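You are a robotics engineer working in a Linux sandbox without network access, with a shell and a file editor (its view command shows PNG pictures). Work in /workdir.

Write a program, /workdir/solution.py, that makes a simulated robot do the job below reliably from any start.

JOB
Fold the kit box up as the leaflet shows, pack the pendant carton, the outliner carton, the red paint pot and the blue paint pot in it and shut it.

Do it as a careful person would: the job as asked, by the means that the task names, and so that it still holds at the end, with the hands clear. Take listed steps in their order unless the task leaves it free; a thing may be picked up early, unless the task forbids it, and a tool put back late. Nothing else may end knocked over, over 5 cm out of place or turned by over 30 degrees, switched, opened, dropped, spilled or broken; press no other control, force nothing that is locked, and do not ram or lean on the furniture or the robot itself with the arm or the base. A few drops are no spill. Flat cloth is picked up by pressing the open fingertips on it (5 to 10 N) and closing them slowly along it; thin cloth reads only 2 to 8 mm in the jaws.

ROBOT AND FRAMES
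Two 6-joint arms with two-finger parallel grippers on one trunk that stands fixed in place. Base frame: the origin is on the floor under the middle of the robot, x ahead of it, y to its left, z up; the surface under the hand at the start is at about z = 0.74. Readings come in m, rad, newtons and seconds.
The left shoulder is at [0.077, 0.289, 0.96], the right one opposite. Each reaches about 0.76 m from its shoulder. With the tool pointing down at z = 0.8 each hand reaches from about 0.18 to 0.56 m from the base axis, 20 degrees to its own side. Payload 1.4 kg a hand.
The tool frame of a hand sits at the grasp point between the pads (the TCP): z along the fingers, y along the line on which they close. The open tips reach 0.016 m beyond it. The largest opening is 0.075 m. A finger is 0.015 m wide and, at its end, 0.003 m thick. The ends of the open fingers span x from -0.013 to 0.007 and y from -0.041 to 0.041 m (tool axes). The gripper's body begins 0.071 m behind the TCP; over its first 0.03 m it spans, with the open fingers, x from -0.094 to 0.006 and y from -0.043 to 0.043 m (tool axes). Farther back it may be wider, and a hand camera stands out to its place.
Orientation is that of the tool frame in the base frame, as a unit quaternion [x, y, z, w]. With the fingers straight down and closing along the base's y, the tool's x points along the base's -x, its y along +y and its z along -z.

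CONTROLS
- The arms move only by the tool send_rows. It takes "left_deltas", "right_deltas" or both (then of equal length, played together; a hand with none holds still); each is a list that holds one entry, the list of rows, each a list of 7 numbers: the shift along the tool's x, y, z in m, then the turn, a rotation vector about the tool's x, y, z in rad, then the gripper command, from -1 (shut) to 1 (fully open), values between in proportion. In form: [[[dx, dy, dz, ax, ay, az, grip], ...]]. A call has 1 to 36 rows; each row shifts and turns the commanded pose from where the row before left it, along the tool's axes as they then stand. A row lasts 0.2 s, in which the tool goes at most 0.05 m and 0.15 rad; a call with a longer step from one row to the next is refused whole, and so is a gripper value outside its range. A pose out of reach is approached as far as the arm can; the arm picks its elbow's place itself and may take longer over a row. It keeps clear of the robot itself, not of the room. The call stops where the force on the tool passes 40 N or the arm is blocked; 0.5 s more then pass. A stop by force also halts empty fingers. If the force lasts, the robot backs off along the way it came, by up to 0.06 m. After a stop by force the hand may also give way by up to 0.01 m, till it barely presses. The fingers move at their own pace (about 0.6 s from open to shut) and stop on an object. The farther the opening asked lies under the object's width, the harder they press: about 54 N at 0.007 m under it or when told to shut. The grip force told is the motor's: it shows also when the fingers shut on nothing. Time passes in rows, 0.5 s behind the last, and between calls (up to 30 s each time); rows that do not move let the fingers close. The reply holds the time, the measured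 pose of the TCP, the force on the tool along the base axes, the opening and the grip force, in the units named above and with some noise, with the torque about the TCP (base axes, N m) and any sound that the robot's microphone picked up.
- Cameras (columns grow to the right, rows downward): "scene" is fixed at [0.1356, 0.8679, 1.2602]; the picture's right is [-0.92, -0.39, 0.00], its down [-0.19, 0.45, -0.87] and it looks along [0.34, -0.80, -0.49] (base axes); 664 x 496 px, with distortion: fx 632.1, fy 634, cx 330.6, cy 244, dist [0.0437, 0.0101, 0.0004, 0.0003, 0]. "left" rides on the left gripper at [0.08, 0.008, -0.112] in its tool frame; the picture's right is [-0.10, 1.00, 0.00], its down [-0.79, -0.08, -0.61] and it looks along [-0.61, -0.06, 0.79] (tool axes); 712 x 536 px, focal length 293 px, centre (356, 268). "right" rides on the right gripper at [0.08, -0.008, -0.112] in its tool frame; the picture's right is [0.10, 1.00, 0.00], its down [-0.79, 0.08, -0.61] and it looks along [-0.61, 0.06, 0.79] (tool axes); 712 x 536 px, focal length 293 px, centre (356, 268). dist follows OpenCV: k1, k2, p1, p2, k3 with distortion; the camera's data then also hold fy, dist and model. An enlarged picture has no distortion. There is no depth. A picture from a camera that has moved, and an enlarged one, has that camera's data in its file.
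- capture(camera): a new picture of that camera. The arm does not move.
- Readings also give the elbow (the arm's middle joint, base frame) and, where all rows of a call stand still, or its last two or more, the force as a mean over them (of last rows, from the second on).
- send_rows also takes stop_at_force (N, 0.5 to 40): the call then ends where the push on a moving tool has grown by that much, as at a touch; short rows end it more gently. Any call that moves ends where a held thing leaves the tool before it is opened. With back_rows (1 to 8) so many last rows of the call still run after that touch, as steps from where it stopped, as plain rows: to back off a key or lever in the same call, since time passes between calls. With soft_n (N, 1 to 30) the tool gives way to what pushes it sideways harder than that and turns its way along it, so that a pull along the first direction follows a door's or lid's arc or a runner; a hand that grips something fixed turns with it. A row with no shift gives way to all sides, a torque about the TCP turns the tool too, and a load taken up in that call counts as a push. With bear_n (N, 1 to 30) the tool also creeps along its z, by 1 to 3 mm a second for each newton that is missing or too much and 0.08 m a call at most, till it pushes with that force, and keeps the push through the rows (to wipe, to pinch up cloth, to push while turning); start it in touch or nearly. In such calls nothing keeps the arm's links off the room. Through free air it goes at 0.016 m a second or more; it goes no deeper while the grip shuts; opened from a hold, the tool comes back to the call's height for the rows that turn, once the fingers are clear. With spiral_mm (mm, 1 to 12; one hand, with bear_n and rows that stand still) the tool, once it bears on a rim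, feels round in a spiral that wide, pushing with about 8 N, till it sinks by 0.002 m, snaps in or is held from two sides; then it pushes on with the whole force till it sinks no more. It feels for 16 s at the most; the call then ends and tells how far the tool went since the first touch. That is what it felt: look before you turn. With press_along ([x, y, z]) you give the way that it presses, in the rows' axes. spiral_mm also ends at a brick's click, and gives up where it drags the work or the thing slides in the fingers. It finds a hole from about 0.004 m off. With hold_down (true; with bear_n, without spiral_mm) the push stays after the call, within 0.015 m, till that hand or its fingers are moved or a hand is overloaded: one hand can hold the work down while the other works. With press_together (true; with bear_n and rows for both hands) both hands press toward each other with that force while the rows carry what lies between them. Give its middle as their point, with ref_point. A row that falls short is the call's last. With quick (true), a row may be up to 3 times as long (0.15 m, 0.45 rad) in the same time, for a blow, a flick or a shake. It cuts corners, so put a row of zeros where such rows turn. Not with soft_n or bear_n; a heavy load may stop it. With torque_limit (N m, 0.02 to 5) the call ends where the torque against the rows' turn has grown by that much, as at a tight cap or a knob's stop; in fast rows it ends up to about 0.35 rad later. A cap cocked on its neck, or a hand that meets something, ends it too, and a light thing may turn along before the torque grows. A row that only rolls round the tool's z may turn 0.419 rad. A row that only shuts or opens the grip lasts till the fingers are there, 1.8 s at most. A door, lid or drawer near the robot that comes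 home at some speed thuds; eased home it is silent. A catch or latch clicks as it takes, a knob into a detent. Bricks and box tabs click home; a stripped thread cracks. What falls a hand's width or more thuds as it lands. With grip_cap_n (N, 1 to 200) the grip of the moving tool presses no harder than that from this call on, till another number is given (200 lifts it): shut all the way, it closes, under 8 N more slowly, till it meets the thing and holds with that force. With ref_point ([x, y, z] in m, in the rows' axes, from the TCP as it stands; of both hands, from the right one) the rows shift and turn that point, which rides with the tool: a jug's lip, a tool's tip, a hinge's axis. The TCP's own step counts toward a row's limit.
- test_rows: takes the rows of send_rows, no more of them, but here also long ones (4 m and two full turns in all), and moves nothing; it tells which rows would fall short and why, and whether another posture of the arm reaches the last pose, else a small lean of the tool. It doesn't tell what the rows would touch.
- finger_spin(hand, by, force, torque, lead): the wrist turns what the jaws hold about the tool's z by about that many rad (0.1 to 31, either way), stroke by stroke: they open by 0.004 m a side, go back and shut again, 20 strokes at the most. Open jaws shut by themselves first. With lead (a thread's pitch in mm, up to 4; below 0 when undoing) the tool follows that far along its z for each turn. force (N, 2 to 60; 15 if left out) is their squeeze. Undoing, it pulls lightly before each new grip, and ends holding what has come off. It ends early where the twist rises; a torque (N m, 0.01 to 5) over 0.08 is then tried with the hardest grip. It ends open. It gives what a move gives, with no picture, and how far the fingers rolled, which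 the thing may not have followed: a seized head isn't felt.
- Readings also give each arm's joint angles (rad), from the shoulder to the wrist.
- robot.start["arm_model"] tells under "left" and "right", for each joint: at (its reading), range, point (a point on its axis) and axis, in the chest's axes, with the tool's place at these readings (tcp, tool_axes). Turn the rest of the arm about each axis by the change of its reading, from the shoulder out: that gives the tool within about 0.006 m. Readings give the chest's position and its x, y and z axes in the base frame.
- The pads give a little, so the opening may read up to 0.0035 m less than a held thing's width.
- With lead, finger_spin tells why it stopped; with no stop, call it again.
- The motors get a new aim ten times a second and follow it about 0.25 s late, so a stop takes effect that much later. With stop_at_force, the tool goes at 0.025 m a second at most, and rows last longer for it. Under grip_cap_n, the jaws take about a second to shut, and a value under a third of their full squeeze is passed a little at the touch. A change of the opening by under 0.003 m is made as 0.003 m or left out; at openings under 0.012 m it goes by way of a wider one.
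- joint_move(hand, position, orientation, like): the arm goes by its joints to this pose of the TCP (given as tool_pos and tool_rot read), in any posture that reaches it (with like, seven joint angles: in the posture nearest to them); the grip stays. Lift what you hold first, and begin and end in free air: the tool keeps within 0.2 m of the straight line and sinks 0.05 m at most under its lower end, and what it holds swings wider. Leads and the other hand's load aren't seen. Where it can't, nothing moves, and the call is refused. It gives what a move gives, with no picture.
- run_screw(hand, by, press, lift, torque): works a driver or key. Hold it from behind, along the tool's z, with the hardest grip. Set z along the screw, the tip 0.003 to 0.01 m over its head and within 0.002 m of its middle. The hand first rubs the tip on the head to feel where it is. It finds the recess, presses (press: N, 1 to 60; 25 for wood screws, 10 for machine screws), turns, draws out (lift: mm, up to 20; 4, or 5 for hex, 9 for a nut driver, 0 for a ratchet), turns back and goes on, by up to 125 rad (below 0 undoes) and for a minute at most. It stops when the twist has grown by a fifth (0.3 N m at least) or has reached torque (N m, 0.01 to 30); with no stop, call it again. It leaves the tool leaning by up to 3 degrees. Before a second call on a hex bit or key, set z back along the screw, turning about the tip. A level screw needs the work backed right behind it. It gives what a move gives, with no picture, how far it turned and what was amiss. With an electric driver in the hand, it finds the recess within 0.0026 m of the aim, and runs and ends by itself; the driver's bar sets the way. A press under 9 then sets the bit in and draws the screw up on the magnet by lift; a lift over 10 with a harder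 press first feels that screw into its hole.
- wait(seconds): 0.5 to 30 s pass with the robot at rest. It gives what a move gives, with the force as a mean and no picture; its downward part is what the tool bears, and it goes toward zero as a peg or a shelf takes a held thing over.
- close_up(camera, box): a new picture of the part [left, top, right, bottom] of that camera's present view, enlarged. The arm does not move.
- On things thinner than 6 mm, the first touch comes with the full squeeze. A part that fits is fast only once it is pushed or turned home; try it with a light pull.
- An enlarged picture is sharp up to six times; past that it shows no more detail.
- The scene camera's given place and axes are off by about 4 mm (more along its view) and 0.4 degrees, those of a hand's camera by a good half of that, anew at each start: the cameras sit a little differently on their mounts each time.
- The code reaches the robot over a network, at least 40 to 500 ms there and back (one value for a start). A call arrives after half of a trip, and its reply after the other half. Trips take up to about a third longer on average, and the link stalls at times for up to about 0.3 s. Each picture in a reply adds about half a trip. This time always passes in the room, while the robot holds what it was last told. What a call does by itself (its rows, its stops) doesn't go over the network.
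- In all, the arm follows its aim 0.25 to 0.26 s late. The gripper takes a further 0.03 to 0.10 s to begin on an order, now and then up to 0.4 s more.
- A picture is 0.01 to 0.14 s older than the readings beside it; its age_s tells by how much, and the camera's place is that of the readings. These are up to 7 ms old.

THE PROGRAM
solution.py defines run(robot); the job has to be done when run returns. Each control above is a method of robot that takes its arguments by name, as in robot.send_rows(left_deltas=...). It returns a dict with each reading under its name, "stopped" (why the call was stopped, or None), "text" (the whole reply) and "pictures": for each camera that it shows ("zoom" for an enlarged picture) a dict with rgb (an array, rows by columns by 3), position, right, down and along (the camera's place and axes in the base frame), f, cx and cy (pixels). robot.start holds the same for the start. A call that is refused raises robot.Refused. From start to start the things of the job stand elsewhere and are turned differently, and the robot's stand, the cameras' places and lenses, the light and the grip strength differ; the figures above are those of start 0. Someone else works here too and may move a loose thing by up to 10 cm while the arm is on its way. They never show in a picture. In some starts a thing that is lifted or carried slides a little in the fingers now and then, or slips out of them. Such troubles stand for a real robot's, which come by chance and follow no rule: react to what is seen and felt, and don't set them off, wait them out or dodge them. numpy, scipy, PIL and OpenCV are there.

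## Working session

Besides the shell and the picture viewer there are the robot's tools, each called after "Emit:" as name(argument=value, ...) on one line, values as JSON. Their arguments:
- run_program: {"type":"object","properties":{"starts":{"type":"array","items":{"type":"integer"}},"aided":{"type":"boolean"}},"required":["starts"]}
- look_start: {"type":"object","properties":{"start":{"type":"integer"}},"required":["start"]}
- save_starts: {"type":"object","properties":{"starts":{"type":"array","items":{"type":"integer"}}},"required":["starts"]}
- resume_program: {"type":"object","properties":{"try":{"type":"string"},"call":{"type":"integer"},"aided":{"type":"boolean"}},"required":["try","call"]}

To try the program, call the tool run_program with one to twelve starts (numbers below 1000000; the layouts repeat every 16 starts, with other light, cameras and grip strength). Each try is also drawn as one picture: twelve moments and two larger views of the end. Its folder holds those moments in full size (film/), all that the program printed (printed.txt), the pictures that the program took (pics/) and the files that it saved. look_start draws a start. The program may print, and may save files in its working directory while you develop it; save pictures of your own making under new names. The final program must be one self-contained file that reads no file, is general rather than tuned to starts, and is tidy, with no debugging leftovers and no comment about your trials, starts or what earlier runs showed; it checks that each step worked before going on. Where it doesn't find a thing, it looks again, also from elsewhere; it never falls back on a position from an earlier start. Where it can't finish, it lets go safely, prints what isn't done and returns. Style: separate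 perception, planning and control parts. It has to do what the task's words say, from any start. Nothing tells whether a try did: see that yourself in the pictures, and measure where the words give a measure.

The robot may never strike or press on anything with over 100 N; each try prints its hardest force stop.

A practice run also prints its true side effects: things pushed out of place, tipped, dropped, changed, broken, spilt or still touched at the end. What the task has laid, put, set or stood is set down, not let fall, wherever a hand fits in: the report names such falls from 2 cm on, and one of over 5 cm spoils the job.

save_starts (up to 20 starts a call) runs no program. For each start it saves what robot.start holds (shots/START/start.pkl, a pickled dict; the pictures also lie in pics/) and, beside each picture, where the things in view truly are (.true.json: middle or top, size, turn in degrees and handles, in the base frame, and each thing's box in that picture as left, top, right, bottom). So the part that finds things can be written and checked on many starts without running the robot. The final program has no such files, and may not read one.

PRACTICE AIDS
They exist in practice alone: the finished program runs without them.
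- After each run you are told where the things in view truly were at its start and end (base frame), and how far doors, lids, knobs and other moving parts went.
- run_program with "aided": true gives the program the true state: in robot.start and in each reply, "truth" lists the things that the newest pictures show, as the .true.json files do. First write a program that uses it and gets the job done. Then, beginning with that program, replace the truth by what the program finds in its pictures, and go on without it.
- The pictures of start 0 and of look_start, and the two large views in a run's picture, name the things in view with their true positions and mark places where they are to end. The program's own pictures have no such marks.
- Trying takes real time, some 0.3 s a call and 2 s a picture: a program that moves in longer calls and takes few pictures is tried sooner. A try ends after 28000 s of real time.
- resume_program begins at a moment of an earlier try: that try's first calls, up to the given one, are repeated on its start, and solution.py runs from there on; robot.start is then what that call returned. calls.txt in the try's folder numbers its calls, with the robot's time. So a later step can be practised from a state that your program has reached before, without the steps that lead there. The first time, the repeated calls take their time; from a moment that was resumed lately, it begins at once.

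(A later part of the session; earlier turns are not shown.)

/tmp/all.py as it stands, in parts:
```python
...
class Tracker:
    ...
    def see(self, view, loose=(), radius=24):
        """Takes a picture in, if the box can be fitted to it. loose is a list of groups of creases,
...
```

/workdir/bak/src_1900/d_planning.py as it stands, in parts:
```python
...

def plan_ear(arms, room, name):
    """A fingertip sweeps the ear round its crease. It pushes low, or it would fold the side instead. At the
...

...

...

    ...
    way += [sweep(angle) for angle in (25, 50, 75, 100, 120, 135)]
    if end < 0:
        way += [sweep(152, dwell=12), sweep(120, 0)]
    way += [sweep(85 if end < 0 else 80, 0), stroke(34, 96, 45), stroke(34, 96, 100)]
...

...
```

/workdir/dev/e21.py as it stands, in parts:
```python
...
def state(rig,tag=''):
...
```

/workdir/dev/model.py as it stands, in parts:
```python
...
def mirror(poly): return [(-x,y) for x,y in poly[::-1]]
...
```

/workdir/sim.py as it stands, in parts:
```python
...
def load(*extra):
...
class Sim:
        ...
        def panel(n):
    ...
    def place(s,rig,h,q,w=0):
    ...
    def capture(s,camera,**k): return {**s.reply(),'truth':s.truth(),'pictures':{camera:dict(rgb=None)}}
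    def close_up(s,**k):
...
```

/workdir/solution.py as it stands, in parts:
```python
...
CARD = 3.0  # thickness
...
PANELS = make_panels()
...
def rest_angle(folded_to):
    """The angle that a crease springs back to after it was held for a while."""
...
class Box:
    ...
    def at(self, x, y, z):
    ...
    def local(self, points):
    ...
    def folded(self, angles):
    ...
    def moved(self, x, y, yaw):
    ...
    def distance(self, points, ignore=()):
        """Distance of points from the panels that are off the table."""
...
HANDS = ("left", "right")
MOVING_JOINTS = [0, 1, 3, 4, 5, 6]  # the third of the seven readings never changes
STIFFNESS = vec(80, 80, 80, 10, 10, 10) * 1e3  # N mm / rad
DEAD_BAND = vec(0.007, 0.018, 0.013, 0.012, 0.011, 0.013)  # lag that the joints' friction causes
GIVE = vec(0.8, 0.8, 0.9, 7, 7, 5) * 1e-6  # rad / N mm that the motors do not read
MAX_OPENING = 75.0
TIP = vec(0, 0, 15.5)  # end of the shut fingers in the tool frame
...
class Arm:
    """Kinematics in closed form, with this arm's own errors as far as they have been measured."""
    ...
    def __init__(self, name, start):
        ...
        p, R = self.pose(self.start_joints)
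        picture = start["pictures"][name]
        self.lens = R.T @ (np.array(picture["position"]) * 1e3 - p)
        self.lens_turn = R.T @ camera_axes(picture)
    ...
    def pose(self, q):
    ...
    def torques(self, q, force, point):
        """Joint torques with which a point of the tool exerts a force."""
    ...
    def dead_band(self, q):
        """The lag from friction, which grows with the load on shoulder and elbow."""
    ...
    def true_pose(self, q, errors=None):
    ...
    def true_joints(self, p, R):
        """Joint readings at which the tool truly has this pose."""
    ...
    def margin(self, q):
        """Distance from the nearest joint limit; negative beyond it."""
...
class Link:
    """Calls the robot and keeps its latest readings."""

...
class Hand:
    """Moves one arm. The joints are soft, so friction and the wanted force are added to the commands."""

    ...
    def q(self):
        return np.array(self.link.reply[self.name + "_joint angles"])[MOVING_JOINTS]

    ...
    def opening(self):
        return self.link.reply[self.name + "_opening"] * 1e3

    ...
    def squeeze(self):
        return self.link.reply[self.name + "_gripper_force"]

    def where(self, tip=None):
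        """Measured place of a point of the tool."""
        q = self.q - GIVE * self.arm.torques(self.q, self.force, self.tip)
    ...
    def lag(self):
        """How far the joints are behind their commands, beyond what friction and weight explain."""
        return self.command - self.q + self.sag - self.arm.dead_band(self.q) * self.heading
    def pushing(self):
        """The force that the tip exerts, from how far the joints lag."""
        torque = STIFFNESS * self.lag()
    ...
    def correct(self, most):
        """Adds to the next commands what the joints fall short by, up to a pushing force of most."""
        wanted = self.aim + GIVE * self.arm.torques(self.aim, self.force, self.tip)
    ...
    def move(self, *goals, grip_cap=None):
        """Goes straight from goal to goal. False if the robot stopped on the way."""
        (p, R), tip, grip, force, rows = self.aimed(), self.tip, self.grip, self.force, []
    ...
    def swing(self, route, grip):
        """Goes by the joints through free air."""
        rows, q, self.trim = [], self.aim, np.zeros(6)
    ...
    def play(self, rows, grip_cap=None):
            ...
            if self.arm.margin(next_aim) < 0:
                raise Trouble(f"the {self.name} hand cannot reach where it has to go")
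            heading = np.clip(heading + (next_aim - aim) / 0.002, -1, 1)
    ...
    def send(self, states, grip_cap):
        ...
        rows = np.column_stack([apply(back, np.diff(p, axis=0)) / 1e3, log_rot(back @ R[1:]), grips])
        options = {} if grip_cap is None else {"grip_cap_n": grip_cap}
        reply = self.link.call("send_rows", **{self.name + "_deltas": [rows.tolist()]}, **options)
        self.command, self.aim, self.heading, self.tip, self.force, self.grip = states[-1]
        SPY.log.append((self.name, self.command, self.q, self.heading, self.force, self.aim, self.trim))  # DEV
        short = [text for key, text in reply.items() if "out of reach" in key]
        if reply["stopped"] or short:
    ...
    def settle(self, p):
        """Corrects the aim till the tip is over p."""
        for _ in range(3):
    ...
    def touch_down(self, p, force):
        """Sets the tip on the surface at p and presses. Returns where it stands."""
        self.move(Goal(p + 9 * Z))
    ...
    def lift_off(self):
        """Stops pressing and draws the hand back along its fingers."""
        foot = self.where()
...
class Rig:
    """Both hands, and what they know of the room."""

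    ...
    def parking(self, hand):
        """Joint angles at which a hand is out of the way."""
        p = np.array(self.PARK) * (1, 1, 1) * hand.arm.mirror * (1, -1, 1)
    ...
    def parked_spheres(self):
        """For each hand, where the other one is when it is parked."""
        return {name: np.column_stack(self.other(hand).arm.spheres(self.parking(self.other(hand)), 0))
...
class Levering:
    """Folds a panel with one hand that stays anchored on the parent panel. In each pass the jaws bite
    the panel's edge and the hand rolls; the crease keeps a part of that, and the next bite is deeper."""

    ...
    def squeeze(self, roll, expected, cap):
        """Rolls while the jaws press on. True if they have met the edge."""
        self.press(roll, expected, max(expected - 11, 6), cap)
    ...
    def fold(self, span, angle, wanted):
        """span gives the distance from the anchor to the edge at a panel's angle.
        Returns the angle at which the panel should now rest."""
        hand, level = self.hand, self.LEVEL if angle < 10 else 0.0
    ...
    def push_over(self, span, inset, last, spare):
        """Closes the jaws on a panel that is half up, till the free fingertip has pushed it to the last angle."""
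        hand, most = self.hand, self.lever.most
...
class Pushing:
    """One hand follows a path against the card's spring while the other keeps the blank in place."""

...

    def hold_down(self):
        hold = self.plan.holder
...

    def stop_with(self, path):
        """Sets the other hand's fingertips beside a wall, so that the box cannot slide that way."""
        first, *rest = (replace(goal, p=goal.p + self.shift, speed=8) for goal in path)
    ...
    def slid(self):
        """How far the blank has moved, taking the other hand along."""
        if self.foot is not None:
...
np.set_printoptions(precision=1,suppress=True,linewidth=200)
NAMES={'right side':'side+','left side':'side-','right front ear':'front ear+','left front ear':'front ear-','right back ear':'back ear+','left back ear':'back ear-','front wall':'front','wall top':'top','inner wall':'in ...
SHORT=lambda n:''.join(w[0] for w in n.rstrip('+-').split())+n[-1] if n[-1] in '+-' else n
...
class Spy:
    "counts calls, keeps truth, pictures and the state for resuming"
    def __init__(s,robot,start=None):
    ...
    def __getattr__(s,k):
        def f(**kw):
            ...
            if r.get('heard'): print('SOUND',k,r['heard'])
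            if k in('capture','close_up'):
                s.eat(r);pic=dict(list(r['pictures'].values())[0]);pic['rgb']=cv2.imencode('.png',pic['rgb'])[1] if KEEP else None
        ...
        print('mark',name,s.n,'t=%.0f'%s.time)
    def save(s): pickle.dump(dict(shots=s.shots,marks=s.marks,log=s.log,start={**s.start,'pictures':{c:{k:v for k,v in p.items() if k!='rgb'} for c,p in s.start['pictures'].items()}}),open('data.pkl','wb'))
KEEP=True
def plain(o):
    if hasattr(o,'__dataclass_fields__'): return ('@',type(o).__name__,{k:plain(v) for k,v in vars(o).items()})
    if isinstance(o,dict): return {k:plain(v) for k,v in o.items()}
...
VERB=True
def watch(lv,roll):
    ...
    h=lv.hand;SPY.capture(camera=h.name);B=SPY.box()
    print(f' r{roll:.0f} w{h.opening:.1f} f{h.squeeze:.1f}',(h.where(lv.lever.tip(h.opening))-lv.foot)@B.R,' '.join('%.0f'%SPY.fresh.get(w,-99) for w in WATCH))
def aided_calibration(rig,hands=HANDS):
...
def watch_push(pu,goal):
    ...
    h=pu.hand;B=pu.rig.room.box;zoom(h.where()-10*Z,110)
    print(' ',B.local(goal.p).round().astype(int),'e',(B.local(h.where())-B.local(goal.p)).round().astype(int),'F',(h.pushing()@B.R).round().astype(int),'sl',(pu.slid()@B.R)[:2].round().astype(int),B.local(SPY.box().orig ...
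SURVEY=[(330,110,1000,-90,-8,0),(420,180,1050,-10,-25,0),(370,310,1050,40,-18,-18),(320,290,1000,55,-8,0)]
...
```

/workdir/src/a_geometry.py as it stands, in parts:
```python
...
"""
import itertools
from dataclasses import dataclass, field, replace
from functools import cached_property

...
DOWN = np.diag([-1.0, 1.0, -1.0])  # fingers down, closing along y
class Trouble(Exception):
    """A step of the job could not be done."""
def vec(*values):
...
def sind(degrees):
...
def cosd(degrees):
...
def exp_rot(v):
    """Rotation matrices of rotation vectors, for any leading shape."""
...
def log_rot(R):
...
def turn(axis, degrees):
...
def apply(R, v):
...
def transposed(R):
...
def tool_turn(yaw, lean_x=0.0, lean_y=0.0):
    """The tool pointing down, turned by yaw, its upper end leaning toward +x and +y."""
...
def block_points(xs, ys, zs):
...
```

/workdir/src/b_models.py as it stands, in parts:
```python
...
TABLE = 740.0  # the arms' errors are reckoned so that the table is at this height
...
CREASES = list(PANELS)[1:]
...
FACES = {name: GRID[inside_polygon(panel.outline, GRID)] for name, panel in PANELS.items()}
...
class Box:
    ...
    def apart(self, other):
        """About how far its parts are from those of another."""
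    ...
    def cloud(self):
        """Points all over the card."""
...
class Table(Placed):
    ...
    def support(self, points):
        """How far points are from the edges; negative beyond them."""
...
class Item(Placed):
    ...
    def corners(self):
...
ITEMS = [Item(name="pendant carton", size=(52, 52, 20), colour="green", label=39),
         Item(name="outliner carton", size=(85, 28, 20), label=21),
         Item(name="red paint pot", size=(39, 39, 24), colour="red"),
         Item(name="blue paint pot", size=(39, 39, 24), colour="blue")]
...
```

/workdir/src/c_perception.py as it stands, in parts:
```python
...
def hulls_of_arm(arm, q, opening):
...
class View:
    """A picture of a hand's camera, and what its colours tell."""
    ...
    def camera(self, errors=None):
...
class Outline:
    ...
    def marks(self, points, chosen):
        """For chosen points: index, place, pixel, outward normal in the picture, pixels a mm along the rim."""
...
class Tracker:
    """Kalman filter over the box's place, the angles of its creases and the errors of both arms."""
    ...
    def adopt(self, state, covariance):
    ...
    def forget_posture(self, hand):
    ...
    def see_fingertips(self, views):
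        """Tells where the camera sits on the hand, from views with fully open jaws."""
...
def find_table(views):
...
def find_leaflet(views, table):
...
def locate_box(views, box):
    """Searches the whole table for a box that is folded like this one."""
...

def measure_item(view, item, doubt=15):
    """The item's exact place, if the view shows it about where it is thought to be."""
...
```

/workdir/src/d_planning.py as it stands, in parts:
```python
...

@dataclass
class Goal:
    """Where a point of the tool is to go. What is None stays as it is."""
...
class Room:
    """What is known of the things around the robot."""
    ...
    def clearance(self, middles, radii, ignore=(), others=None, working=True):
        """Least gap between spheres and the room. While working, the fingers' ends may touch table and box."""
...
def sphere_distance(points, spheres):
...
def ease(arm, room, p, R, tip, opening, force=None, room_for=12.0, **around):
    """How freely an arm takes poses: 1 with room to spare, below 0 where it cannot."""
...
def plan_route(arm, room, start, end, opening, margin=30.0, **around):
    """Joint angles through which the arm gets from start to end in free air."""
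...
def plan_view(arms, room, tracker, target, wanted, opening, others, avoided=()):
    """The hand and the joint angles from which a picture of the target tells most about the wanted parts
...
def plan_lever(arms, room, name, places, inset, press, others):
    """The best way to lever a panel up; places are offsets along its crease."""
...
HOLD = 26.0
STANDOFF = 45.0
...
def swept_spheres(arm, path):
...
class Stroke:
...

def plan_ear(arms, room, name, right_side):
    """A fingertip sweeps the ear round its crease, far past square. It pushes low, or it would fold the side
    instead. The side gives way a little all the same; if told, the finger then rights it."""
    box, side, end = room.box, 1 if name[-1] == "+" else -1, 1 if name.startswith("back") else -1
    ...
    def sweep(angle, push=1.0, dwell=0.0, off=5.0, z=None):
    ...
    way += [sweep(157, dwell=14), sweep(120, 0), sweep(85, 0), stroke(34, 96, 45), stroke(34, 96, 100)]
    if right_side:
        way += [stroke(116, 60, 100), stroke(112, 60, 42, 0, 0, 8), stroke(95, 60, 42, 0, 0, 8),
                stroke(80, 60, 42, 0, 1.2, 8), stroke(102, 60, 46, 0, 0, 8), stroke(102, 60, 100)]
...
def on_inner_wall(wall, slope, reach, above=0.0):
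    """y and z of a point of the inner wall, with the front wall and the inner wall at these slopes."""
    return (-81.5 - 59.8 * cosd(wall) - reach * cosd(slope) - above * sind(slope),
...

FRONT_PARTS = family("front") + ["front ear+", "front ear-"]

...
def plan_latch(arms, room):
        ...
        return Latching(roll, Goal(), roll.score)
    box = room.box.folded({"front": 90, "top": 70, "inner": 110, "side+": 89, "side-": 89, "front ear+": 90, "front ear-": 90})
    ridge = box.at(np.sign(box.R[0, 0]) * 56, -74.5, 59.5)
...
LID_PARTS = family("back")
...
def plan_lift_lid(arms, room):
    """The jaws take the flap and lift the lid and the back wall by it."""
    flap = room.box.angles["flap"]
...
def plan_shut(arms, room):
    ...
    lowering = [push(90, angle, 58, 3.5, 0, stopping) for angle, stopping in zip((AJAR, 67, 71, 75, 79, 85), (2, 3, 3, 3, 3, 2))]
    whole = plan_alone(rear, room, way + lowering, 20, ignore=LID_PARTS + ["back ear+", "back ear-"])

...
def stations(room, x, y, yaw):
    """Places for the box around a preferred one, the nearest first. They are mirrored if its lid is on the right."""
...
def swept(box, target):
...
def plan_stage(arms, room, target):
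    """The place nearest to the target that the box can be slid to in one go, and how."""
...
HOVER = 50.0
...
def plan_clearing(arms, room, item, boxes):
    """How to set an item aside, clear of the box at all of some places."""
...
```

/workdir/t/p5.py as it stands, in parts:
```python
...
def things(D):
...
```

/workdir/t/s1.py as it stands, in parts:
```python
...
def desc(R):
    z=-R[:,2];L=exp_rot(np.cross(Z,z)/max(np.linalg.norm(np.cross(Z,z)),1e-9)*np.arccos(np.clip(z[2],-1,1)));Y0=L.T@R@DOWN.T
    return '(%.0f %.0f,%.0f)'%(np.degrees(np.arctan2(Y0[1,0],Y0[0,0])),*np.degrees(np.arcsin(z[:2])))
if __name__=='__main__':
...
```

```bash
cd /workdir && cat > src/e_control.py <<'P'


# ======================================================================================
# Control
# ======================================================================================

class Link:
    """Calls the robot and keeps its latest readings."""

    def __init__(self, robot):
        self.robot, self.reply, self.clicks = robot, robot.start, 0

    def call(self, control, **arguments):
        try:
            self.reply = getattr(self.robot, control)(**arguments)
        except self.robot.Refused as refusal:
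            raise Trouble(f"the robot refused {control}: {refusal}") from refusal
        self.clicks += self.reply.get("heard", "").count("click")
        return self.reply


class Hand:
    """Moves one arm. The joints are soft, so friction and the wanted force are added to the commands."""

    def __init__(self, link, name):
        self.link, self.name, self.arm = link, name, Arm(name, link.robot.start)
        self.aim = self.command = self.arm.start_joints
        self.heading, self.trim, self.force = np.zeros(6), np.zeros(6), np.zeros(3)
        self.tip, self.grip = TIP, self.opening
        self.sag = vec(0, 0.005, 0.005, -0.005, 0, 0)  # refined after each swing through free air

    @property
    def q(self):
        return np.array(self.link.reply[self.name + "_joint angles"])[MOVING_JOINTS]

    @property
    def opening(self):
        return self.link.reply[self.name + "_opening"] * 1e3

    @property
    def squeeze(self):
        return self.link.reply[self.name + "_gripper_force"]

    def where(self, tip=None):
        """Measured place of a point of the tool."""
        q = self.q - GIVE * self.arm.torques(self.q, self.force, self.tip)
        p, R = self.arm.true_pose(q)
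        return p + R @ (self.tip if tip is None else tip)

    def aimed(self):
        p, R = self.arm.true_pose(self.aim)
        return p + R @ self.tip, R

    def lag(self):
        """How far the joints are behind their commands, beyond what friction and weight explain."""
        return self.command - self.q + self.sag - self.arm.dead_band(self.q) * self.heading

    def pushing(self):
        """The force that the tip exerts, from how far the joints lag."""
        torque = STIFFNESS * self.lag()
        levers = np.stack([self.arm.torques(self.q, axis, self.tip) for axis in (X, Y, Z)], 1)
        weight = 1 / (STIFFNESS * DEAD_BAND)
        return np.linalg.lstsq(levers * weight[:, None], torque * weight, rcond=None)[0]

    def correct(self, most):
        """Adds to the next commands what the joints fall short by, up to a pushing force of most."""
        wanted = self.aim + GIVE * self.arm.torques(self.aim, self.force, self.tip)
        self.trim = self.trim + 0.6 * (wanted - self.q)
        self.trim *= most / max(np.linalg.norm(self.pushing()), most)

    def spheres(self):
        return np.column_stack(self.arm.spheres(self.q, self.opening))

    def move(self, *goals, grip_cap=None):
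        """Goes straight from goal to goal."""
        (p, R), tip, grip, force, rows = self.aimed(), self.tip, self.grip, self.force, []
        for goal in goals:
            end_tip = tip if goal.tip is None else goal.tip
            end_R = R if goal.R is None else goal.R
            end_p = p + R @ (end_tip - tip) if goal.p is None else goal.p
            grip = grip if goal.grip is None else goal.grip
            swing = log_rot(R.T @ end_R)
            shift = np.linalg.norm(end_p - end_R @ end_tip - p + R @ tip)
            count = max(shift / goal.speed, np.linalg.norm(swing) / min(0.11, goal.speed / 100),
                        np.linalg.norm(goal.force - force) / 4, 1)
            share = np.linspace(0, 1, int(np.ceil(count - 1e-3)) + 1)[1:, None]
            turns, tips = R @ exp_rot(share * swing), tip + share * (end_tip - tip)
            aims = self.arm.true_joints(p + share * (end_p - p) - apply(turns, tips), turns)
            rows += zip(aims, tips, force + share * (goal.force - force), [grip] * len(aims))
            p, R, tip, force = end_p, end_R, end_tip, goal.force
        self.play(rows, grip_cap)

    def swing(self, route, grip):
        """Goes by the joints through free air."""
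        rows, q, self.trim = [], self.aim, np.zeros(6)
        for end in route:
            for share in np.linspace(0, 1, int(np.abs(end - q).max() / 0.08) + 2)[1:]:
                rows.append((q + share * (end - q), self.tip, np.zeros(3), grip))
            q = end
        self.play(rows)
        self.sag = self.sag - 0.2 * np.clip(self.lag(), -0.015, 0.015)

    def play(self, rows, grip_cap=None):
        """A row holds the joints' aim, the point of the tool that presses, its force, and the opening."""
        states, sources, aim, command, heading = [], [], self.aim, self.command, self.heading
        for number, (next_aim, tip, force, grip) in enumerate(rows + rows[-1:]):
            if self.arm.margin(next_aim) < -0.03:
                raise Trouble(f"the {self.name} hand cannot reach where it has to go")
            heading = np.clip(heading + (next_aim - aim) / 0.002, -1, 1)
            torque = self.arm.torques(next_aim, force, tip)
            target = (next_aim + self.trim - self.sag + self.arm.dead_band(next_aim) * heading
                      + torque * (1 / STIFFNESS + GIVE))
            target = np.clip(target, self.arm.limits[0] + 0.01, self.arm.limits[1] - 0.01)
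            p, R = self.arm.pose(np.array([command, target]))
            parts = int(max(np.linalg.norm(p[1] - p[0]) / 46, np.linalg.norm(log_rot(R[0].T @ R[1])) / 0.14)) + 1
            states += [(command + (target - command) * (k + 1) / parts, next_aim, heading, tip, force, grip)
                       for k in range(parts)]
            sources += [min(number, len(rows) - 1)] * parts
            aim, command = next_aim, target
        for first in range(0, len(states), 36):
            interrupted = self.send(states[first:first + 36], grip_cap)
            if interrupted is not None:
                return self.play(rows[sources[first + interrupted]:], grip_cap)

    def send(self, states, grip_cap):
        """Gives the row at which the call ended because the jaws lost their load, if it did."""
        p, R = self.arm.pose(np.array([self.command] + [state[0] for state in states]))
        grips = np.clip([2 * state[-1] / MAX_OPENING - 1 for state in states], -1, 1)
        back = transposed(R[:-1])
        rows = np.column_stack([apply(back, np.diff(p, axis=0)) / 1e3, log_rot(back @ R[1:]), grips])
        options = {} if grip_cap is None else {"grip_cap_n": grip_cap}
        reply = self.link.call("send_rows", **{self.name + "_deltas": [rows.tolist()]}, **options)
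        hitch = reply["stopped"] or next((text for key, text in reply.items() if "out of reach" in key), "")
        number = re.search(r"row (\d+)", hitch)
        row = min(int(number[1]), len(states)) - 1 if number else len(states) - 1
        self.command, self.aim, self.heading, self.tip, self.force, self.grip = states[row]
        if reply["stopped"]:
            self.command = self.aim = self.q
            self.heading, self.force = np.zeros(6), np.zeros(3)
        if "left the tool" in hitch:
            return row
        if hitch:
            self.trim = np.zeros(6)
            raise Trouble(f"the {self.name} arm did not get through: {hitch}")

    def wait(self, seconds):
        self.link.call("wait", seconds=seconds)

    def settle(self, p):
        """Corrects the aim till the tip is over p."""
        for _ in range(3):
            miss = (p - self.where()) * (1, 1, 0)
            if np.linalg.norm(miss) < 1.5:
                break
            self.move(Goal(self.aimed()[0] + 0.8 * miss))

    def lower_to(self, p, above, beyond):
        """Comes down on p from straight above, and aims somewhat beyond it."""
        self.move(Goal(p + above * Z))
        self.settle(p)
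        self.move(Goal(vec(*self.aimed()[0][:2], p[2] - beyond), speed=4))

    def touch_down(self, p, force):
        """Sets the tip on the surface at p and presses. Returns where it stands."""
        self.lower_to(p, 9, 6)
        foot = self.where()
        self.move(Goal(foot, force=-force * Z))
        return foot

    def lift_off(self):
        """Stops pressing and draws the hand back along its fingers."""
        foot, self.trim = self.where(), np.zeros(6)
        self.move(Goal(foot + 3 * Z), Goal(foot - 85 * self.aimed()[1][:, 2], speed=15))


class Rig:
    """Both hands, and what they know of the room."""

    PARKING = block_points((250, 290), (330, 280), (930, 1000))
    SURVEY = [(vec(330, 110, 1000), -90, -8, 0), (vec(420, 180, 1050), -10, -25, 0),  # of the left hand
              (vec(370, 310, 1050), 40, -18, -18), (vec(320, 290, 1000), 55, -8, 0)]

    def __init__(self, robot):
        self.link, self.room = Link(robot), Room()
        self.hands = {name: Hand(self.link, name) for name in HANDS}
        self.arms = {name: hand.arm for name, hand in self.hands.items()}
        self.tracker = Tracker(self.arms)

    def other(self, hand):
        return self.hands[HANDS[hand.name == "left"]]

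    # --- Moving through free air

    def parking(self, hand):
        """Joint angles at which a hand is out of the way."""
        p = self.PARKING * (1, -hand.arm.mirror[1], 1)
        R = np.array([DOWN] * len(p))
        score = ease(hand.arm, self.room, p, R, TIP, 0, working=False, room_for=25.0)
        return hand.arm.true_joints(p - R @ TIP, R)[np.argmax(score - 0.02 * np.arange(len(p)))]

    def parked_spheres(self):
        """For each hand, where the other one is when it is parked."""
        return {name: np.column_stack(self.other(hand).arm.spheres(self.parking(self.other(hand)), 0))
                for name, hand in self.hands.items()}

    def swing(self, hand, q, grip, margin=30.0):
        if np.abs(q - hand.aim).max() > 0.03 or grip != hand.grip:
            self.tracker.forget_posture(hand.name)
            hand.swing(plan_route(hand.arm, self.room, hand.aim, q, max(grip, hand.opening), margin,
                                  others=self.other(hand).spheres()), grip)

    def park(self, hand):
        self.swing(hand, self.parking(hand), 0)

    def travel(self, hand, goal, margin=30.0):
        hand.tip = goal.tip
        self.swing(hand, hand.arm.true_joints(goal.p - goal.R @ goal.tip, goal.R), goal.grip, margin)

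    def make_way(self, hand, spheres):
        """Parks the other hand unless it is well clear of the spheres that a hand will sweep."""
        other = self.other(hand).spheres()
        if (sphere_distance(other[:, :3], spheres) - other[:, 3]).min() < 60:
            self.park(self.other(hand))

    def withdraw(self):
        """Both hands let go of whatever they touch."""
        for hand in sorted(self.hands.values(), key=lambda hand: np.linalg.norm(hand.force)):
            if self.room.clearance(*hand.arm.spheres(hand.q, hand.opening), working=False) < 15:
                hand.trim = np.zeros(6)
                hand.move(Goal(hand.where(), grip=min(hand.opening + 12, MAX_OPENING) if hand.opening > 2 else 0), Goal())
                hand.lift_off()

    # --- Looking

    def view(self, hand, obstacles=()):
        picture, other = self.link.call("capture", camera=hand.name)["pictures"][hand.name], self.other(hand)
        return View(hand.arm, hand.q, hand.opening, picture, [*obstacles, *hulls_of_arm(other.arm, other.q, other.opening)])

    def take_in(self, view, loose=(), radius=24):
        share = self.tracker.see(view, loose, radius)
        self.room.box = self.tracker.box()
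        return share

    def expect(self, box, shift, swivel):
        self.tracker.expect(box, shift, swivel)
        self.room.box = self.tracker.box()

    def survey(self):
        """Views that cover the table."""
        views = []
        for hand in self.hands.values():
            side = -hand.arm.mirror[1]
            self.park(self.other(hand))
            for p, yaw, lean_x, lean_y in self.SURVEY:
                self.travel(hand, Goal(p * (1, side, 1), tool_turn(side * yaw, lean_x, side * lean_y), 0 * X, 0.0))
                views.append(self.view(hand))
        return views

    def best_view(self, target, wanted, earlier=(), hands=HANDS, opening=0.0):
        """A new view of the target that tells about the wanted parts of the tracker's state."""
        name, q = plan_view({name: self.arms[name] for name in hands}, self.room, self.tracker, target, wanted, opening,
                            self.parked_spheres(), [view.camera().eye for view in earlier])
        hand = self.hands[name]
        self.make_way(hand, np.vstack([np.column_stack(hand.arm.spheres(each, opening)) for each in np.linspace(hand.aim, q, 4)]))
        self.swing(hand, q, opening)
        return self.view(hand)

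    def find_box(self, views):
        box = locate_box(views, self.tracker.box())
        if box is not None:
            self.expect(box, 15, 4)
        return box is not None and sum((self.take_in(view, radius=45) or 0) >= Tracker.ENOUGH for view in views) >= 2

    def find_item(self, views, name):
        room = self.room
        item = find_item(views, next(item for item in ITEMS if item.name == name),
                         lambda points: (room.table.support(points) > -12) & (room.leaflet.distance(points) > 10))
        if item is not None:
            room.items[name] = item
        return item is not None

    def calibrate(self, hand):
        """Measures an arm's errors against the flat blank."""
        views = []
        for y in (0, 120, -40):
            views.append(self.best_view(self.room.box.at(0, y, 0), Tracker.ERRORS[hand.name][Arm.LASTING], views, [hand.name], MAX_OPENING))
            self.take_in(views[-1], radius=45)
        self.tracker.see_fingertips(views)

    def sight(self, hand, was, point, obstacles=()):
        """Looks at the box from where a hand is about to touch it. Gives how far a point of it has moved."""
        self.expect(self.room.box, 2.0, 0.7)
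        share = self.take_in(self.view(hand, obstacles))
        shift = self.room.box.at(*was.local(point)) - point
        if share is not None and share < 0.4 or np.linalg.norm(shift) > 15:
            raise Trouble("the box is not where it was")
        return shift

    def inspect(self, box, creases=()):
        """Measures the box after it was handled: it should be like this one, but the creases may have any angle."""
        self.expect(box, 10, 4)
        frames, wanted = box.frames(), np.r_[Tracker.PLACE, self.tracker.angles(creases)]
        target = np.mean([frames[name][0] @ FACES[name].mean(0) + frames[name][1] for name in ("base", *creases, *creases)], 0)
        views, confirmed = [], 0
        while confirmed < 2:
            if len(views) == 5:
                raise Trouble("the box does not look as it should")
            if len(views) == 2 and not confirmed and not self.find_box(self.survey()):
                raise Trouble("the box is nowhere to be seen")
            views.append(self.best_view(target, wanted, views))
            share = self.take_in(views[-1], () if confirmed else creases, 16 if confirmed else 45)
            confirmed += (share or 0) >= Tracker.ENOUGH


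class Levering:
    """Folds a panel with one hand that stays anchored on the parent panel. In each pass the jaws bite
    the panel's edge and the hand rolls; the crease keeps a part of that, and the next bite is deeper."""

    LEVEL = -5.5  # roll at which one finger stands on the card and the other bears on the table
    BITE, SQUEEZE, INWARD, SLACK = 10.0, 8.5, 0.13, 9.0
    DWELL, LONG_DWELL = 7.0, 18.0

    def __init__(self, rig, lever):
        self.rig, self.lever, self.hand = rig, lever, rig.hands[lever.hand]
        self.foot = None

    def goal(self, roll, opening, grip=None, pressing=1.0):
        return Goal(self.foot, self.lever.turn(roll), self.lever.tip(opening), opening if grip is None else grip,
                    -pressing * self.lever.press * (Z + self.INWARD * self.lever.out), speed=8)

    def land(self, roll, opening):
        rig, lever = self.rig, self.lever
        rig.park(rig.other(self.hand))
        rig.travel(self.hand, Goal(lever.foot + STANDOFF * Z, lever.turn(0), lever.tip(opening), opening))
        self.foot = self.hand.touch_down(lever.foot + rig.sight(self.hand, rig.room.box, lever.foot), lever.press)
        self.press(roll, opening)

    def press(self, roll, opening, grip=None, cap=None):
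        self.foot = vec(*self.foot[:2], self.hand.where(self.lever.tip(self.hand.opening))[2])
        self.hand.move(self.goal(roll, opening, grip), grip_cap=cap)

    def squeeze(self, roll, expected, cap):
        """Rolls while the jaws press on. True if they have met the edge."""
        self.press(roll, expected, max(expected - 11, 6), cap)
        return self.hand.squeeze > 2

    def fold(self, span, angle, wanted):
        """span gives the distance from the anchor to the edge at a panel's angle.
        Returns the angle at which the panel should now rest."""
        hand, level = self.hand, self.LEVEL if angle < 10 else 0.0
        self.land(level, min(span(angle) + self.SLACK, MAX_OPENING))
        for _ in range(4):
            held = self.squeeze(level, span(angle), self.BITE) or self.squeeze(level, hand.opening, self.BITE)
            bite, roll = hand.opening, level
            while held and roll < self.lever.most - 1:
                roll += (self.lever.most - level) / 3
                held = self.squeeze(roll, hand.opening - 1, self.SQUEEZE)
            hand.wait(self.DWELL)
            angle = max(angle, rest_angle(angle + 1.25 * (roll - level) - 4))
            wide, level = min(bite + 7, MAX_OPENING), 0.0
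            hand.move(self.goal(roll, hand.opening + 6), self.goal(roll * 0.6, wide), self.goal(level, wide))
            if angle > wanted or not held:
                break
        self.leave(level, wide)
        return angle

    def leave(self, roll, opening):
        self.hand.move(self.goal(roll, opening, pressing=0), Goal(self.foot + 75 * Z, speed=12))

    def push_over(self, span, inset, last, spare):
        """Closes the jaws on a panel that is half up, till the free fingertip has pushed it to the last angle."""
        hand, most = self.hand, self.lever.most
        narrow = (CARD / 2 * (1 + cosd(last)) + inset * sind(last)) / sind(last - most) - spare
        self.land(2, min(span + self.SLACK, MAX_OPENING))
        for share in np.linspace(0, 1, 6):
            self.press(2 + share * (most - 2), span - 3 + share * (narrow - span + 3), cap=self.SQUEEZE)
        hand.wait(self.LONG_DWELL)
        hand.move(self.goal(most * 0.7, narrow + 14), self.goal(most * 0.3, inset + 16), self.goal(2, inset + 28))
        self.leave(2, inset + 28)
        return rest_angle(last)


class Pushing:
    """One hand follows a path against the card's spring while the other keeps the blank in place."""

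    MOST = 11.0

    def __init__(self, rig, plan):
        self.rig, self.plan, self.box = rig, plan, rig.room.box
        self.hand = rig.hands[plan.hand]
        self.holder = rig.other(self.hand)
        self.foot, self.shift = None, np.zeros(3)

    def hold_down(self):
        rig, hold = self.rig, replace(self.plan.holder, grip=0.0)
        over = replace(hold, p=hold.p + STANDOFF * Z)
        rig.make_way(self.holder, swept_spheres(self.holder.arm, [over, hold]))
        rig.travel(self.holder, over)
        self.shift = rig.sight(self.holder, self.box, hold.p)
        self.holder.touch_down(hold.p + self.shift, HOLD)
        self.foot = self.holder.where() - self.shift

    def stop_with(self, path):
        """Sets the other hand's fingertips beside a wall, so that the box cannot slide that way."""
        self.rig.travel(self.holder, path[0])
        self.shift = self.rig.sight(self.holder, self.box, path[-1].p)
        self.holder.move(*(replace(goal, p=goal.p + self.shift, speed=8) for goal in path[1:]))
        self.holder.settle(path[-1].p + self.shift)
        self.foot = self.holder.where() - self.shift

    def approach(self):
        first, second = self.plan.path[:2]
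        self.rig.travel(self.hand, replace(first, p=first.p + self.shift))
        self.shift = self.rig.sight(self.hand, self.box, second.p)
        self.foot = self.holder.where() - self.shift

    def slid(self):
        """How far the blank has moved, taking the other hand along."""
        if self.foot is not None:
            self.shift = (self.holder.where() - self.foot) * (1, 1, 0)
        return self.shift

    def step(self, goal):
        pressing = goal.force.any()
        if pressing:
            self.hand.correct(self.MOST)
        else:
            self.hand.trim = self.hand.trim * 0.3
        self.hand.move(replace(goal, p=goal.p + self.slid(), speed=8 if pressing else 15))
        if goal.dwell:
            self.hand.wait(goal.dwell)

    def follow(self, goals):
        for goal in goals:
            self.step(goal)

    def let_go(self):
        self.foot = None
        self.holder.lift_off()

    def run(self):
        self.hold_down()
        self.approach()
        self.follow(self.plan.path[1:])
        self.let_go()


def latch_front(rig, plan):
    """True if the tabs clicked."""
    rolling, clicks = Pushing(rig, plan.roll), rig.link.clicks
    pincher, presser = rolling.hand, rolling.holder
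    rolling.hold_down()
    rolling.approach()
    rolling.follow(plan.roll.path[1:-1])
    for cap in (25, 8):  # a light pinch lets the inner wall slide down into its slots
        pincher.move(Goal(grip=0), Goal(), Goal(), Goal(), grip_cap=cap)
    rolled = rolling.box.folded(ROLLED).moved(*(rolling.box.origin + rolling.slid())[:2], rolling.box.yaw)
    rolling.let_go()
    if rig.link.clicks < clicks + 2:
        rig.expect(rolled, 4, 2)
        rig.travel(presser, replace(plan.press, p=plan.press.p + rolling.shift + STANDOFF * Z, grip=0.0))
        rig.take_in(rig.view(presser))
        presser.touch_down(rig.room.box.at(*rolling.box.local(plan.press.p)), 6)
        for force in (20, 27, 32, 36):
            if rig.link.clicks < clicks + 2:
                presser.move(Goal(presser.where(), force=-force * Z))
        presser.lift_off()
    pincher.move(Goal(grip=36), Goal(), grip_cap=20)
    pincher.lift_off()
    return rig.link.clicks > clicks


def shut_lid(rig, plan):
    rear, fore = Pushing(rig, plan.over), Pushing(rig, plan.tuck)
    rig.park(rear.hand)
    rear.stop_with(plan.stop.path)
    rear.approach()
    rear.follow(plan.over.path[1:])
    fore.shift, rear.foot = rear.shift, None
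    *folding, away = plan.tuck.path
    steps = len(plan.lower.path) - 1
    fore.follow(folding[:-steps])
    for lower, tuck in zip(plan.lower.path, folding[-steps:]):
        rear.step(lower)
        fore.shift = (rear.hand.where() - lower.p) * (1, 1, 0)
        fore.step(tuck)
    rear.step(plan.lower.path[-1])
    fore.follow([away] + plan.press.path)
    fore.let_go()


def slide_box(rig, plan):
    """Takes the blank by a raised side and slides it to another place."""
    hand, path = rig.hands[plan.hand], plan.path
    rig.park(rig.other(hand))
    rig.travel(hand, path[0])
    shift = rig.sight(hand, rig.room.box, path[1].p)
    hand.move(*(replace(goal, p=goal.p + shift) for goal in path[1:4]), grip_cap=20)
    hand.move(*path[4:-2])
    hand.move(Goal(hand.where()), Goal(grip=path[-1].grip))
    hand.move(Goal(hand.where() + path[-1].p - path[-2].p))


class Carrying:
    """Takes an item and sets it down elsewhere."""

    SQUEEZE = 14.0

    def __init__(self, rig, plan):
        self.rig, self.plan, self.hand = rig, plan, rig.hands[plan.hand]
        self.above = HOVER + 25 * (plan.target.origin[2] > TABLE or plan.item.origin[2] > TABLE)

    def check_hold(self):
        if abs(self.hand.opening - self.plan.width) > 7:
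            raise Trouble(f"the {self.plan.item.name} is not in the jaws")

    def look(self, item):
        measured = measure_item(self.rig.view(self.hand), item)
        if measured is None:
            raise Trouble(f"the {item.name} is not where it should be")
        self.rig.room.items[item.name] = measured
        return measured

    def take(self):
        rig, plan, hand = self.rig, self.plan, self.hand
        rig.park(rig.other(hand))
        rig.travel(hand, plan.goal(plan.item, self.above, 16))
        item = self.look(plan.item)
        hand.move(plan.goal(item, 35))
        hand.lower_to(plan.goal(item).p, 25, 0)
        hand.move(Goal(grip=0), *[Goal()] * 4, grip_cap=self.SQUEEZE)
        self.check_hold()
        del rig.room.items[item.name]
        hand.move(plan.goal(item, self.above))
        self.check_hold()

    def bring(self):
        """Gives the place and turn that the tool needs for the item to stand on the target."""
        rig, plan, hand, target = self.rig, self.plan, self.hand, self.plan.target
        rig.travel(hand, replace(plan.goal(target, self.above), grip=0.0), 45.0)
        self.check_hold()
        held = replace(target, origin=hand.where() - plan.height * Z)
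        if target.origin[2] > TABLE:
            target = replace(target, origin=target.origin + rig.sight(hand, rig.room.box, target.origin, [held.corners()]))
            held = replace(held, origin=hand.where() - plan.height * Z)
        seen = measure_item(rig.view(hand), held) or held
        return target, plan.goal(replace(target, origin=target.origin + held.origin - seen.origin, yaw=2 * target.yaw - seen.yaw))

    def set_down(self, target, goal):
        hand = self.hand
        hand.move(replace(goal, p=goal.p + self.above * Z))
        hand.settle(goal.p)
        hand.lower_to(goal.p, 30, 5)
        self.check_hold()
        hand.move(Goal(grip=self.plan.width + 8), Goal(), Goal())
        hand.move(Goal(hand.aimed()[0] + (self.above + 5) * Z, speed=10))
        self.look(target)

    def run(self):
        self.take()
        self.set_down(*self.bring())
P
cat > src/f_job.py <<'P'


# ======================================================================================
# The job
# ======================================================================================

FOLDING_PLACE, ROLLING_PLACE, SHUTTING_PLACE = (372, 40, 0), (385, 110, 0), (372, 15, 0)


@dataclass
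class Step:
    """A fold: how it is planned and done, and how far it has come."""
    what: str
    place: tuple  # where the box lies best for it
    plan: callable  # of the room
    do: callable  # of the plan; gives the angles that creases should have afterward
    creases: tuple  # those that may have changed
    wanted: float  # angle of the first of them that needs no further attempt
    least: float  # angle with which the job can still go on
    good: float = 0.45  # score of a plan that is good enough


class Job:
    def __init__(self, robot):
        self.rig = Rig(robot)
        self.room, self.arms = self.rig.room, self.rig.arms

    def take_stock(self):
        rig, room, views = self.rig, self.room, []
        for _ in range(2):
            views += rig.survey()
            if rig.find_box(views):
                room.table = find_table(views)
                room.leaflet = room.table and find_leaflet(views, room.table)
            if room.leaflet and all([rig.find_item(views, item.name) for item in ITEMS]):
                break
        else:
            raise Trouble("blank, table, leaflet and items were not all found")
        for hand in list(rig.hands.values())[::-1]:
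            rig.calibrate(hand)

    # --- Making room

    def move_item(self, name, plan_of, done):
        """Carries an item as planned till it is where it should be."""
        for _ in range(5):
            if done(self.room.items[name]):
                return
            plan = plan_of(self.room.items[name])
            if plan.score < -0.2:
                raise Trouble(f"no hand can move the {name}")
            try:
                Carrying(self.rig, plan).run()
            except Trouble as trouble:
                print("Trying again:", trouble)
                self.rig.withdraw()
                self.search(name)
        if not done(self.room.items[name]):
            raise Trouble(f"the {name} could not be put where it belongs")

    def search(self, name):
        rig = self.rig
        self.room.items.pop(name, None)
        views = rig.survey()
        if not rig.find_item(views, name):
            views.append(rig.best_view(self.room.box.at(0, 0, 0), Tracker.PLACE))
            if not rig.find_item(views, name):
                raise Trouble(f"the {name} is nowhere to be seen")

    def in_the_way(self, item, boxes, gap):
        return min(item.distance(box.cloud() * (1, 1, 0) + (TABLE + 10) * Z).min() for box in boxes) < gap

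    def set_aside(self, item, boxes, gap):
        later = [next(stations(self.room, *place), self.room.box) for place in (FOLDING_PLACE, ROLLING_PLACE, SHUTTING_PLACE)]
        self.move_item(item.name, lambda item: plan_clearing(self.arms, self.room, item, boxes + later),
                       lambda item: not self.in_the_way(item, boxes, gap))

    def move_box(self, target):
        for _ in range(6):
            if self.room.box.apart(target) < 14:
                return
            stage, _ = plan_stage(self.arms, replace(self.room, items={}), target)
            way = swept(self.room.box, stage)
            for item in list(self.room.items.values()):
                if item.origin[2] == TABLE and self.in_the_way(item, way[2:], 14):
                    self.set_aside(item, way, 14)
            stage, plan = plan_stage(self.arms, self.room, target)
            slide_box(self.rig, plan)
            self.rig.inspect(stage, [name for name in ("side+", "side-") if stage.angles[name] > 50])

    def arrange(self, step):
        """A plan for a step, after the box and the items were moved if they had to be."""
        room = self.room
        bare = replace(room, items={name: item for name, item in room.items.items() if item.origin[2] > TABLE})
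        best, target = step.plan(bare).score, None
        if best < step.good and max(room.box.angles["side+"], room.box.angles["side-"]) > 50:
            for station in itertools.islice(stations(room, *step.place), 40):
                score = step.plan(replace(bare, box=station)).score
                if score > best + 0.05:
                    best, target = score, station
                if best >= step.good + 0.05:
                    break
        if target is not None:
            self.move_box(target)
        plan = step.plan(room)
        for gap in (30, 60, 90):
            for item in list(room.items.values()):
                if (item.origin[2] == TABLE and plan.score < step.good and self.in_the_way(item, [room.box], gap)
                        and step.plan(replace(room, items={})).score > plan.score + 0.1):
                    self.set_aside(item, [room.box], gap)
                    plan = step.plan(room)
        if plan.score < 0:
            raise Trouble("the hands cannot get at the box")
        return plan

    # --- Folding

    def carry_out(self, step):
        for _ in range(4):
            if self.room.box.angles[step.creases[0]] >= step.wanted:
                return
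            try:
                expected = step.do(self.arrange(step))
            except Trouble as trouble:
                print("Trying again:", trouble)
                self.rig.withdraw()
                expected = {}
            self.rig.inspect(self.room.box.folded(expected), step.creases)
        if self.room.box.angles[step.creases[0]] < step.least:
            raise Trouble(f"{step.what} did not work")

    def levering(self, name, place, offsets, depth, inset, then=None):
        """The steps that lift a panel off the table and, if told, push it far past square."""
        rig, room = self.rig, self.room

        def span(inset):
            return lambda angle: inset + depth * cosd(angle)

        def planner(inset, press):
            return lambda room: plan_lever(self.arms, room, name, offsets, inset, press, rig.parked_spheres())

        steps = [Step(f"lifting the {name}", place, planner(inset, 24),
                      lambda plan: {name: Levering(rig, plan).fold(span(inset), room.box.angles[name], 38)}, (name,), 35, 30, 0.7)]
        if then:
            far_inset, last, spare, wanted = then
            steps.append(Step(f"folding the {name}", place, planner(far_inset, 22),
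                              lambda plan: {name: Levering(rig, plan).push_over(span(far_inset)(room.box.angles[name]), far_inset, last, spare)},
                              (name,), wanted, wanted - 12, 0.7))
        return steps

    def pushing(self, what, place, plan_of, expected, wanted, least, *moved_along):
        def push(plan):
            Pushing(self.rig, plan).run()
            return expected

        return Step(what, place, lambda room: plan_of(self.arms, room), push, (*expected, *moved_along), wanted, least)

    def folding_steps(self):
        sides = [self.levering(name, FOLDING_PLACE, (0, -25, 25, -50, 50), 53, 11, (27, 135, 5, 73)) for name in ("side+", "side-")]
        steps = sum(sorted(sides, key=lambda steps: -steps[0].plan(replace(self.room, items={})).score), [])
        steps += self.levering("inner", FOLDING_PLACE, (0, -12, 12), 49.7, 3)
        for name in ("back ear+", "back ear-", "front ear+", "front ear-"):
            steps.append(self.pushing(f"folding the {name}", FOLDING_PLACE, partial(plan_ear, name=name), {name: 90}, 82, 70, "side" + name[-1]))
        steps.append(self.pushing("raising the front wall", ROLLING_PLACE, plan_raise, {"front": 44, "inner": 52}, 33, 25))
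        steps.append(Step("latching the front wall", ROLLING_PLACE, lambda room: plan_latch(self.arms, room),
                          lambda plan: LATCHED if latch_front(self.rig, plan) else {}, ("top", "front", "inner", "side+", "side-"), 74, 74))
        for name in ("wing+", "wing-"):
            steps += self.levering(name, SHUTTING_PLACE, (230, 215, 245), 45, 18, (34, 156, 7, 86))
        steps += self.levering("flap", SHUTTING_PLACE, (0, -15, 15), 43, 18, (30, 113, 0, 60))
        steps.append(self.pushing("raising the lid", SHUTTING_PLACE, plan_lift_lid, {"back": 40, "lid": 0}, 30, 25, "flap"))
        return steps

    def shutting_step(self):
        def shut(plan):
            shut_lid(self.rig, plan)
            return dict.fromkeys(LID_PARTS, 90)

        return Step("shutting the lid", SHUTTING_PLACE, lambda room: plan_shut(self.arms, room), shut, ("lid", "back"), 85, 83)

    # --- Packing

    def pack(self, name):
        def inside(item):
            return np.abs(self.room.box.local(item.corners())[:, :2]).max() < 66

        def plan_of(item):
            plan = plan_packing(self.arms, self.room, item)
            return plan if plan.score > 0 else plan_clearing(self.arms, self.room, item, [self.room.box])

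        self.move_item(name, plan_of, inside)

    def tasks(self):
        """What is to be done, in order: pairs of words and an action."""
        tasks = [(step.what, partial(self.carry_out, step)) for step in self.folding_steps()]
        tasks.append(("placing the box", partial(self.arrange, self.shutting_step())))
        tasks += [(f"packing the {item.name}", partial(self.pack, item.name)) for item in ITEMS]
        return tasks + [("shutting the lid", partial(self.carry_out, self.shutting_step()))]


def run(robot):
    job, left = Job(robot), ["everything"]
    try:
        job.take_stock()
        tasks = job.tasks()
        for number, (_, action) in enumerate(tasks):
            left = [what for what, _ in tasks[number:]]
            action()
        print("The box is folded, packed and shut.")
    except Trouble as trouble:
        print(f"Stopped: {trouble}. Not done: {', '.join(left)}.")
    try:
        job.rig.withdraw()
        for hand in job.rig.hands.values():
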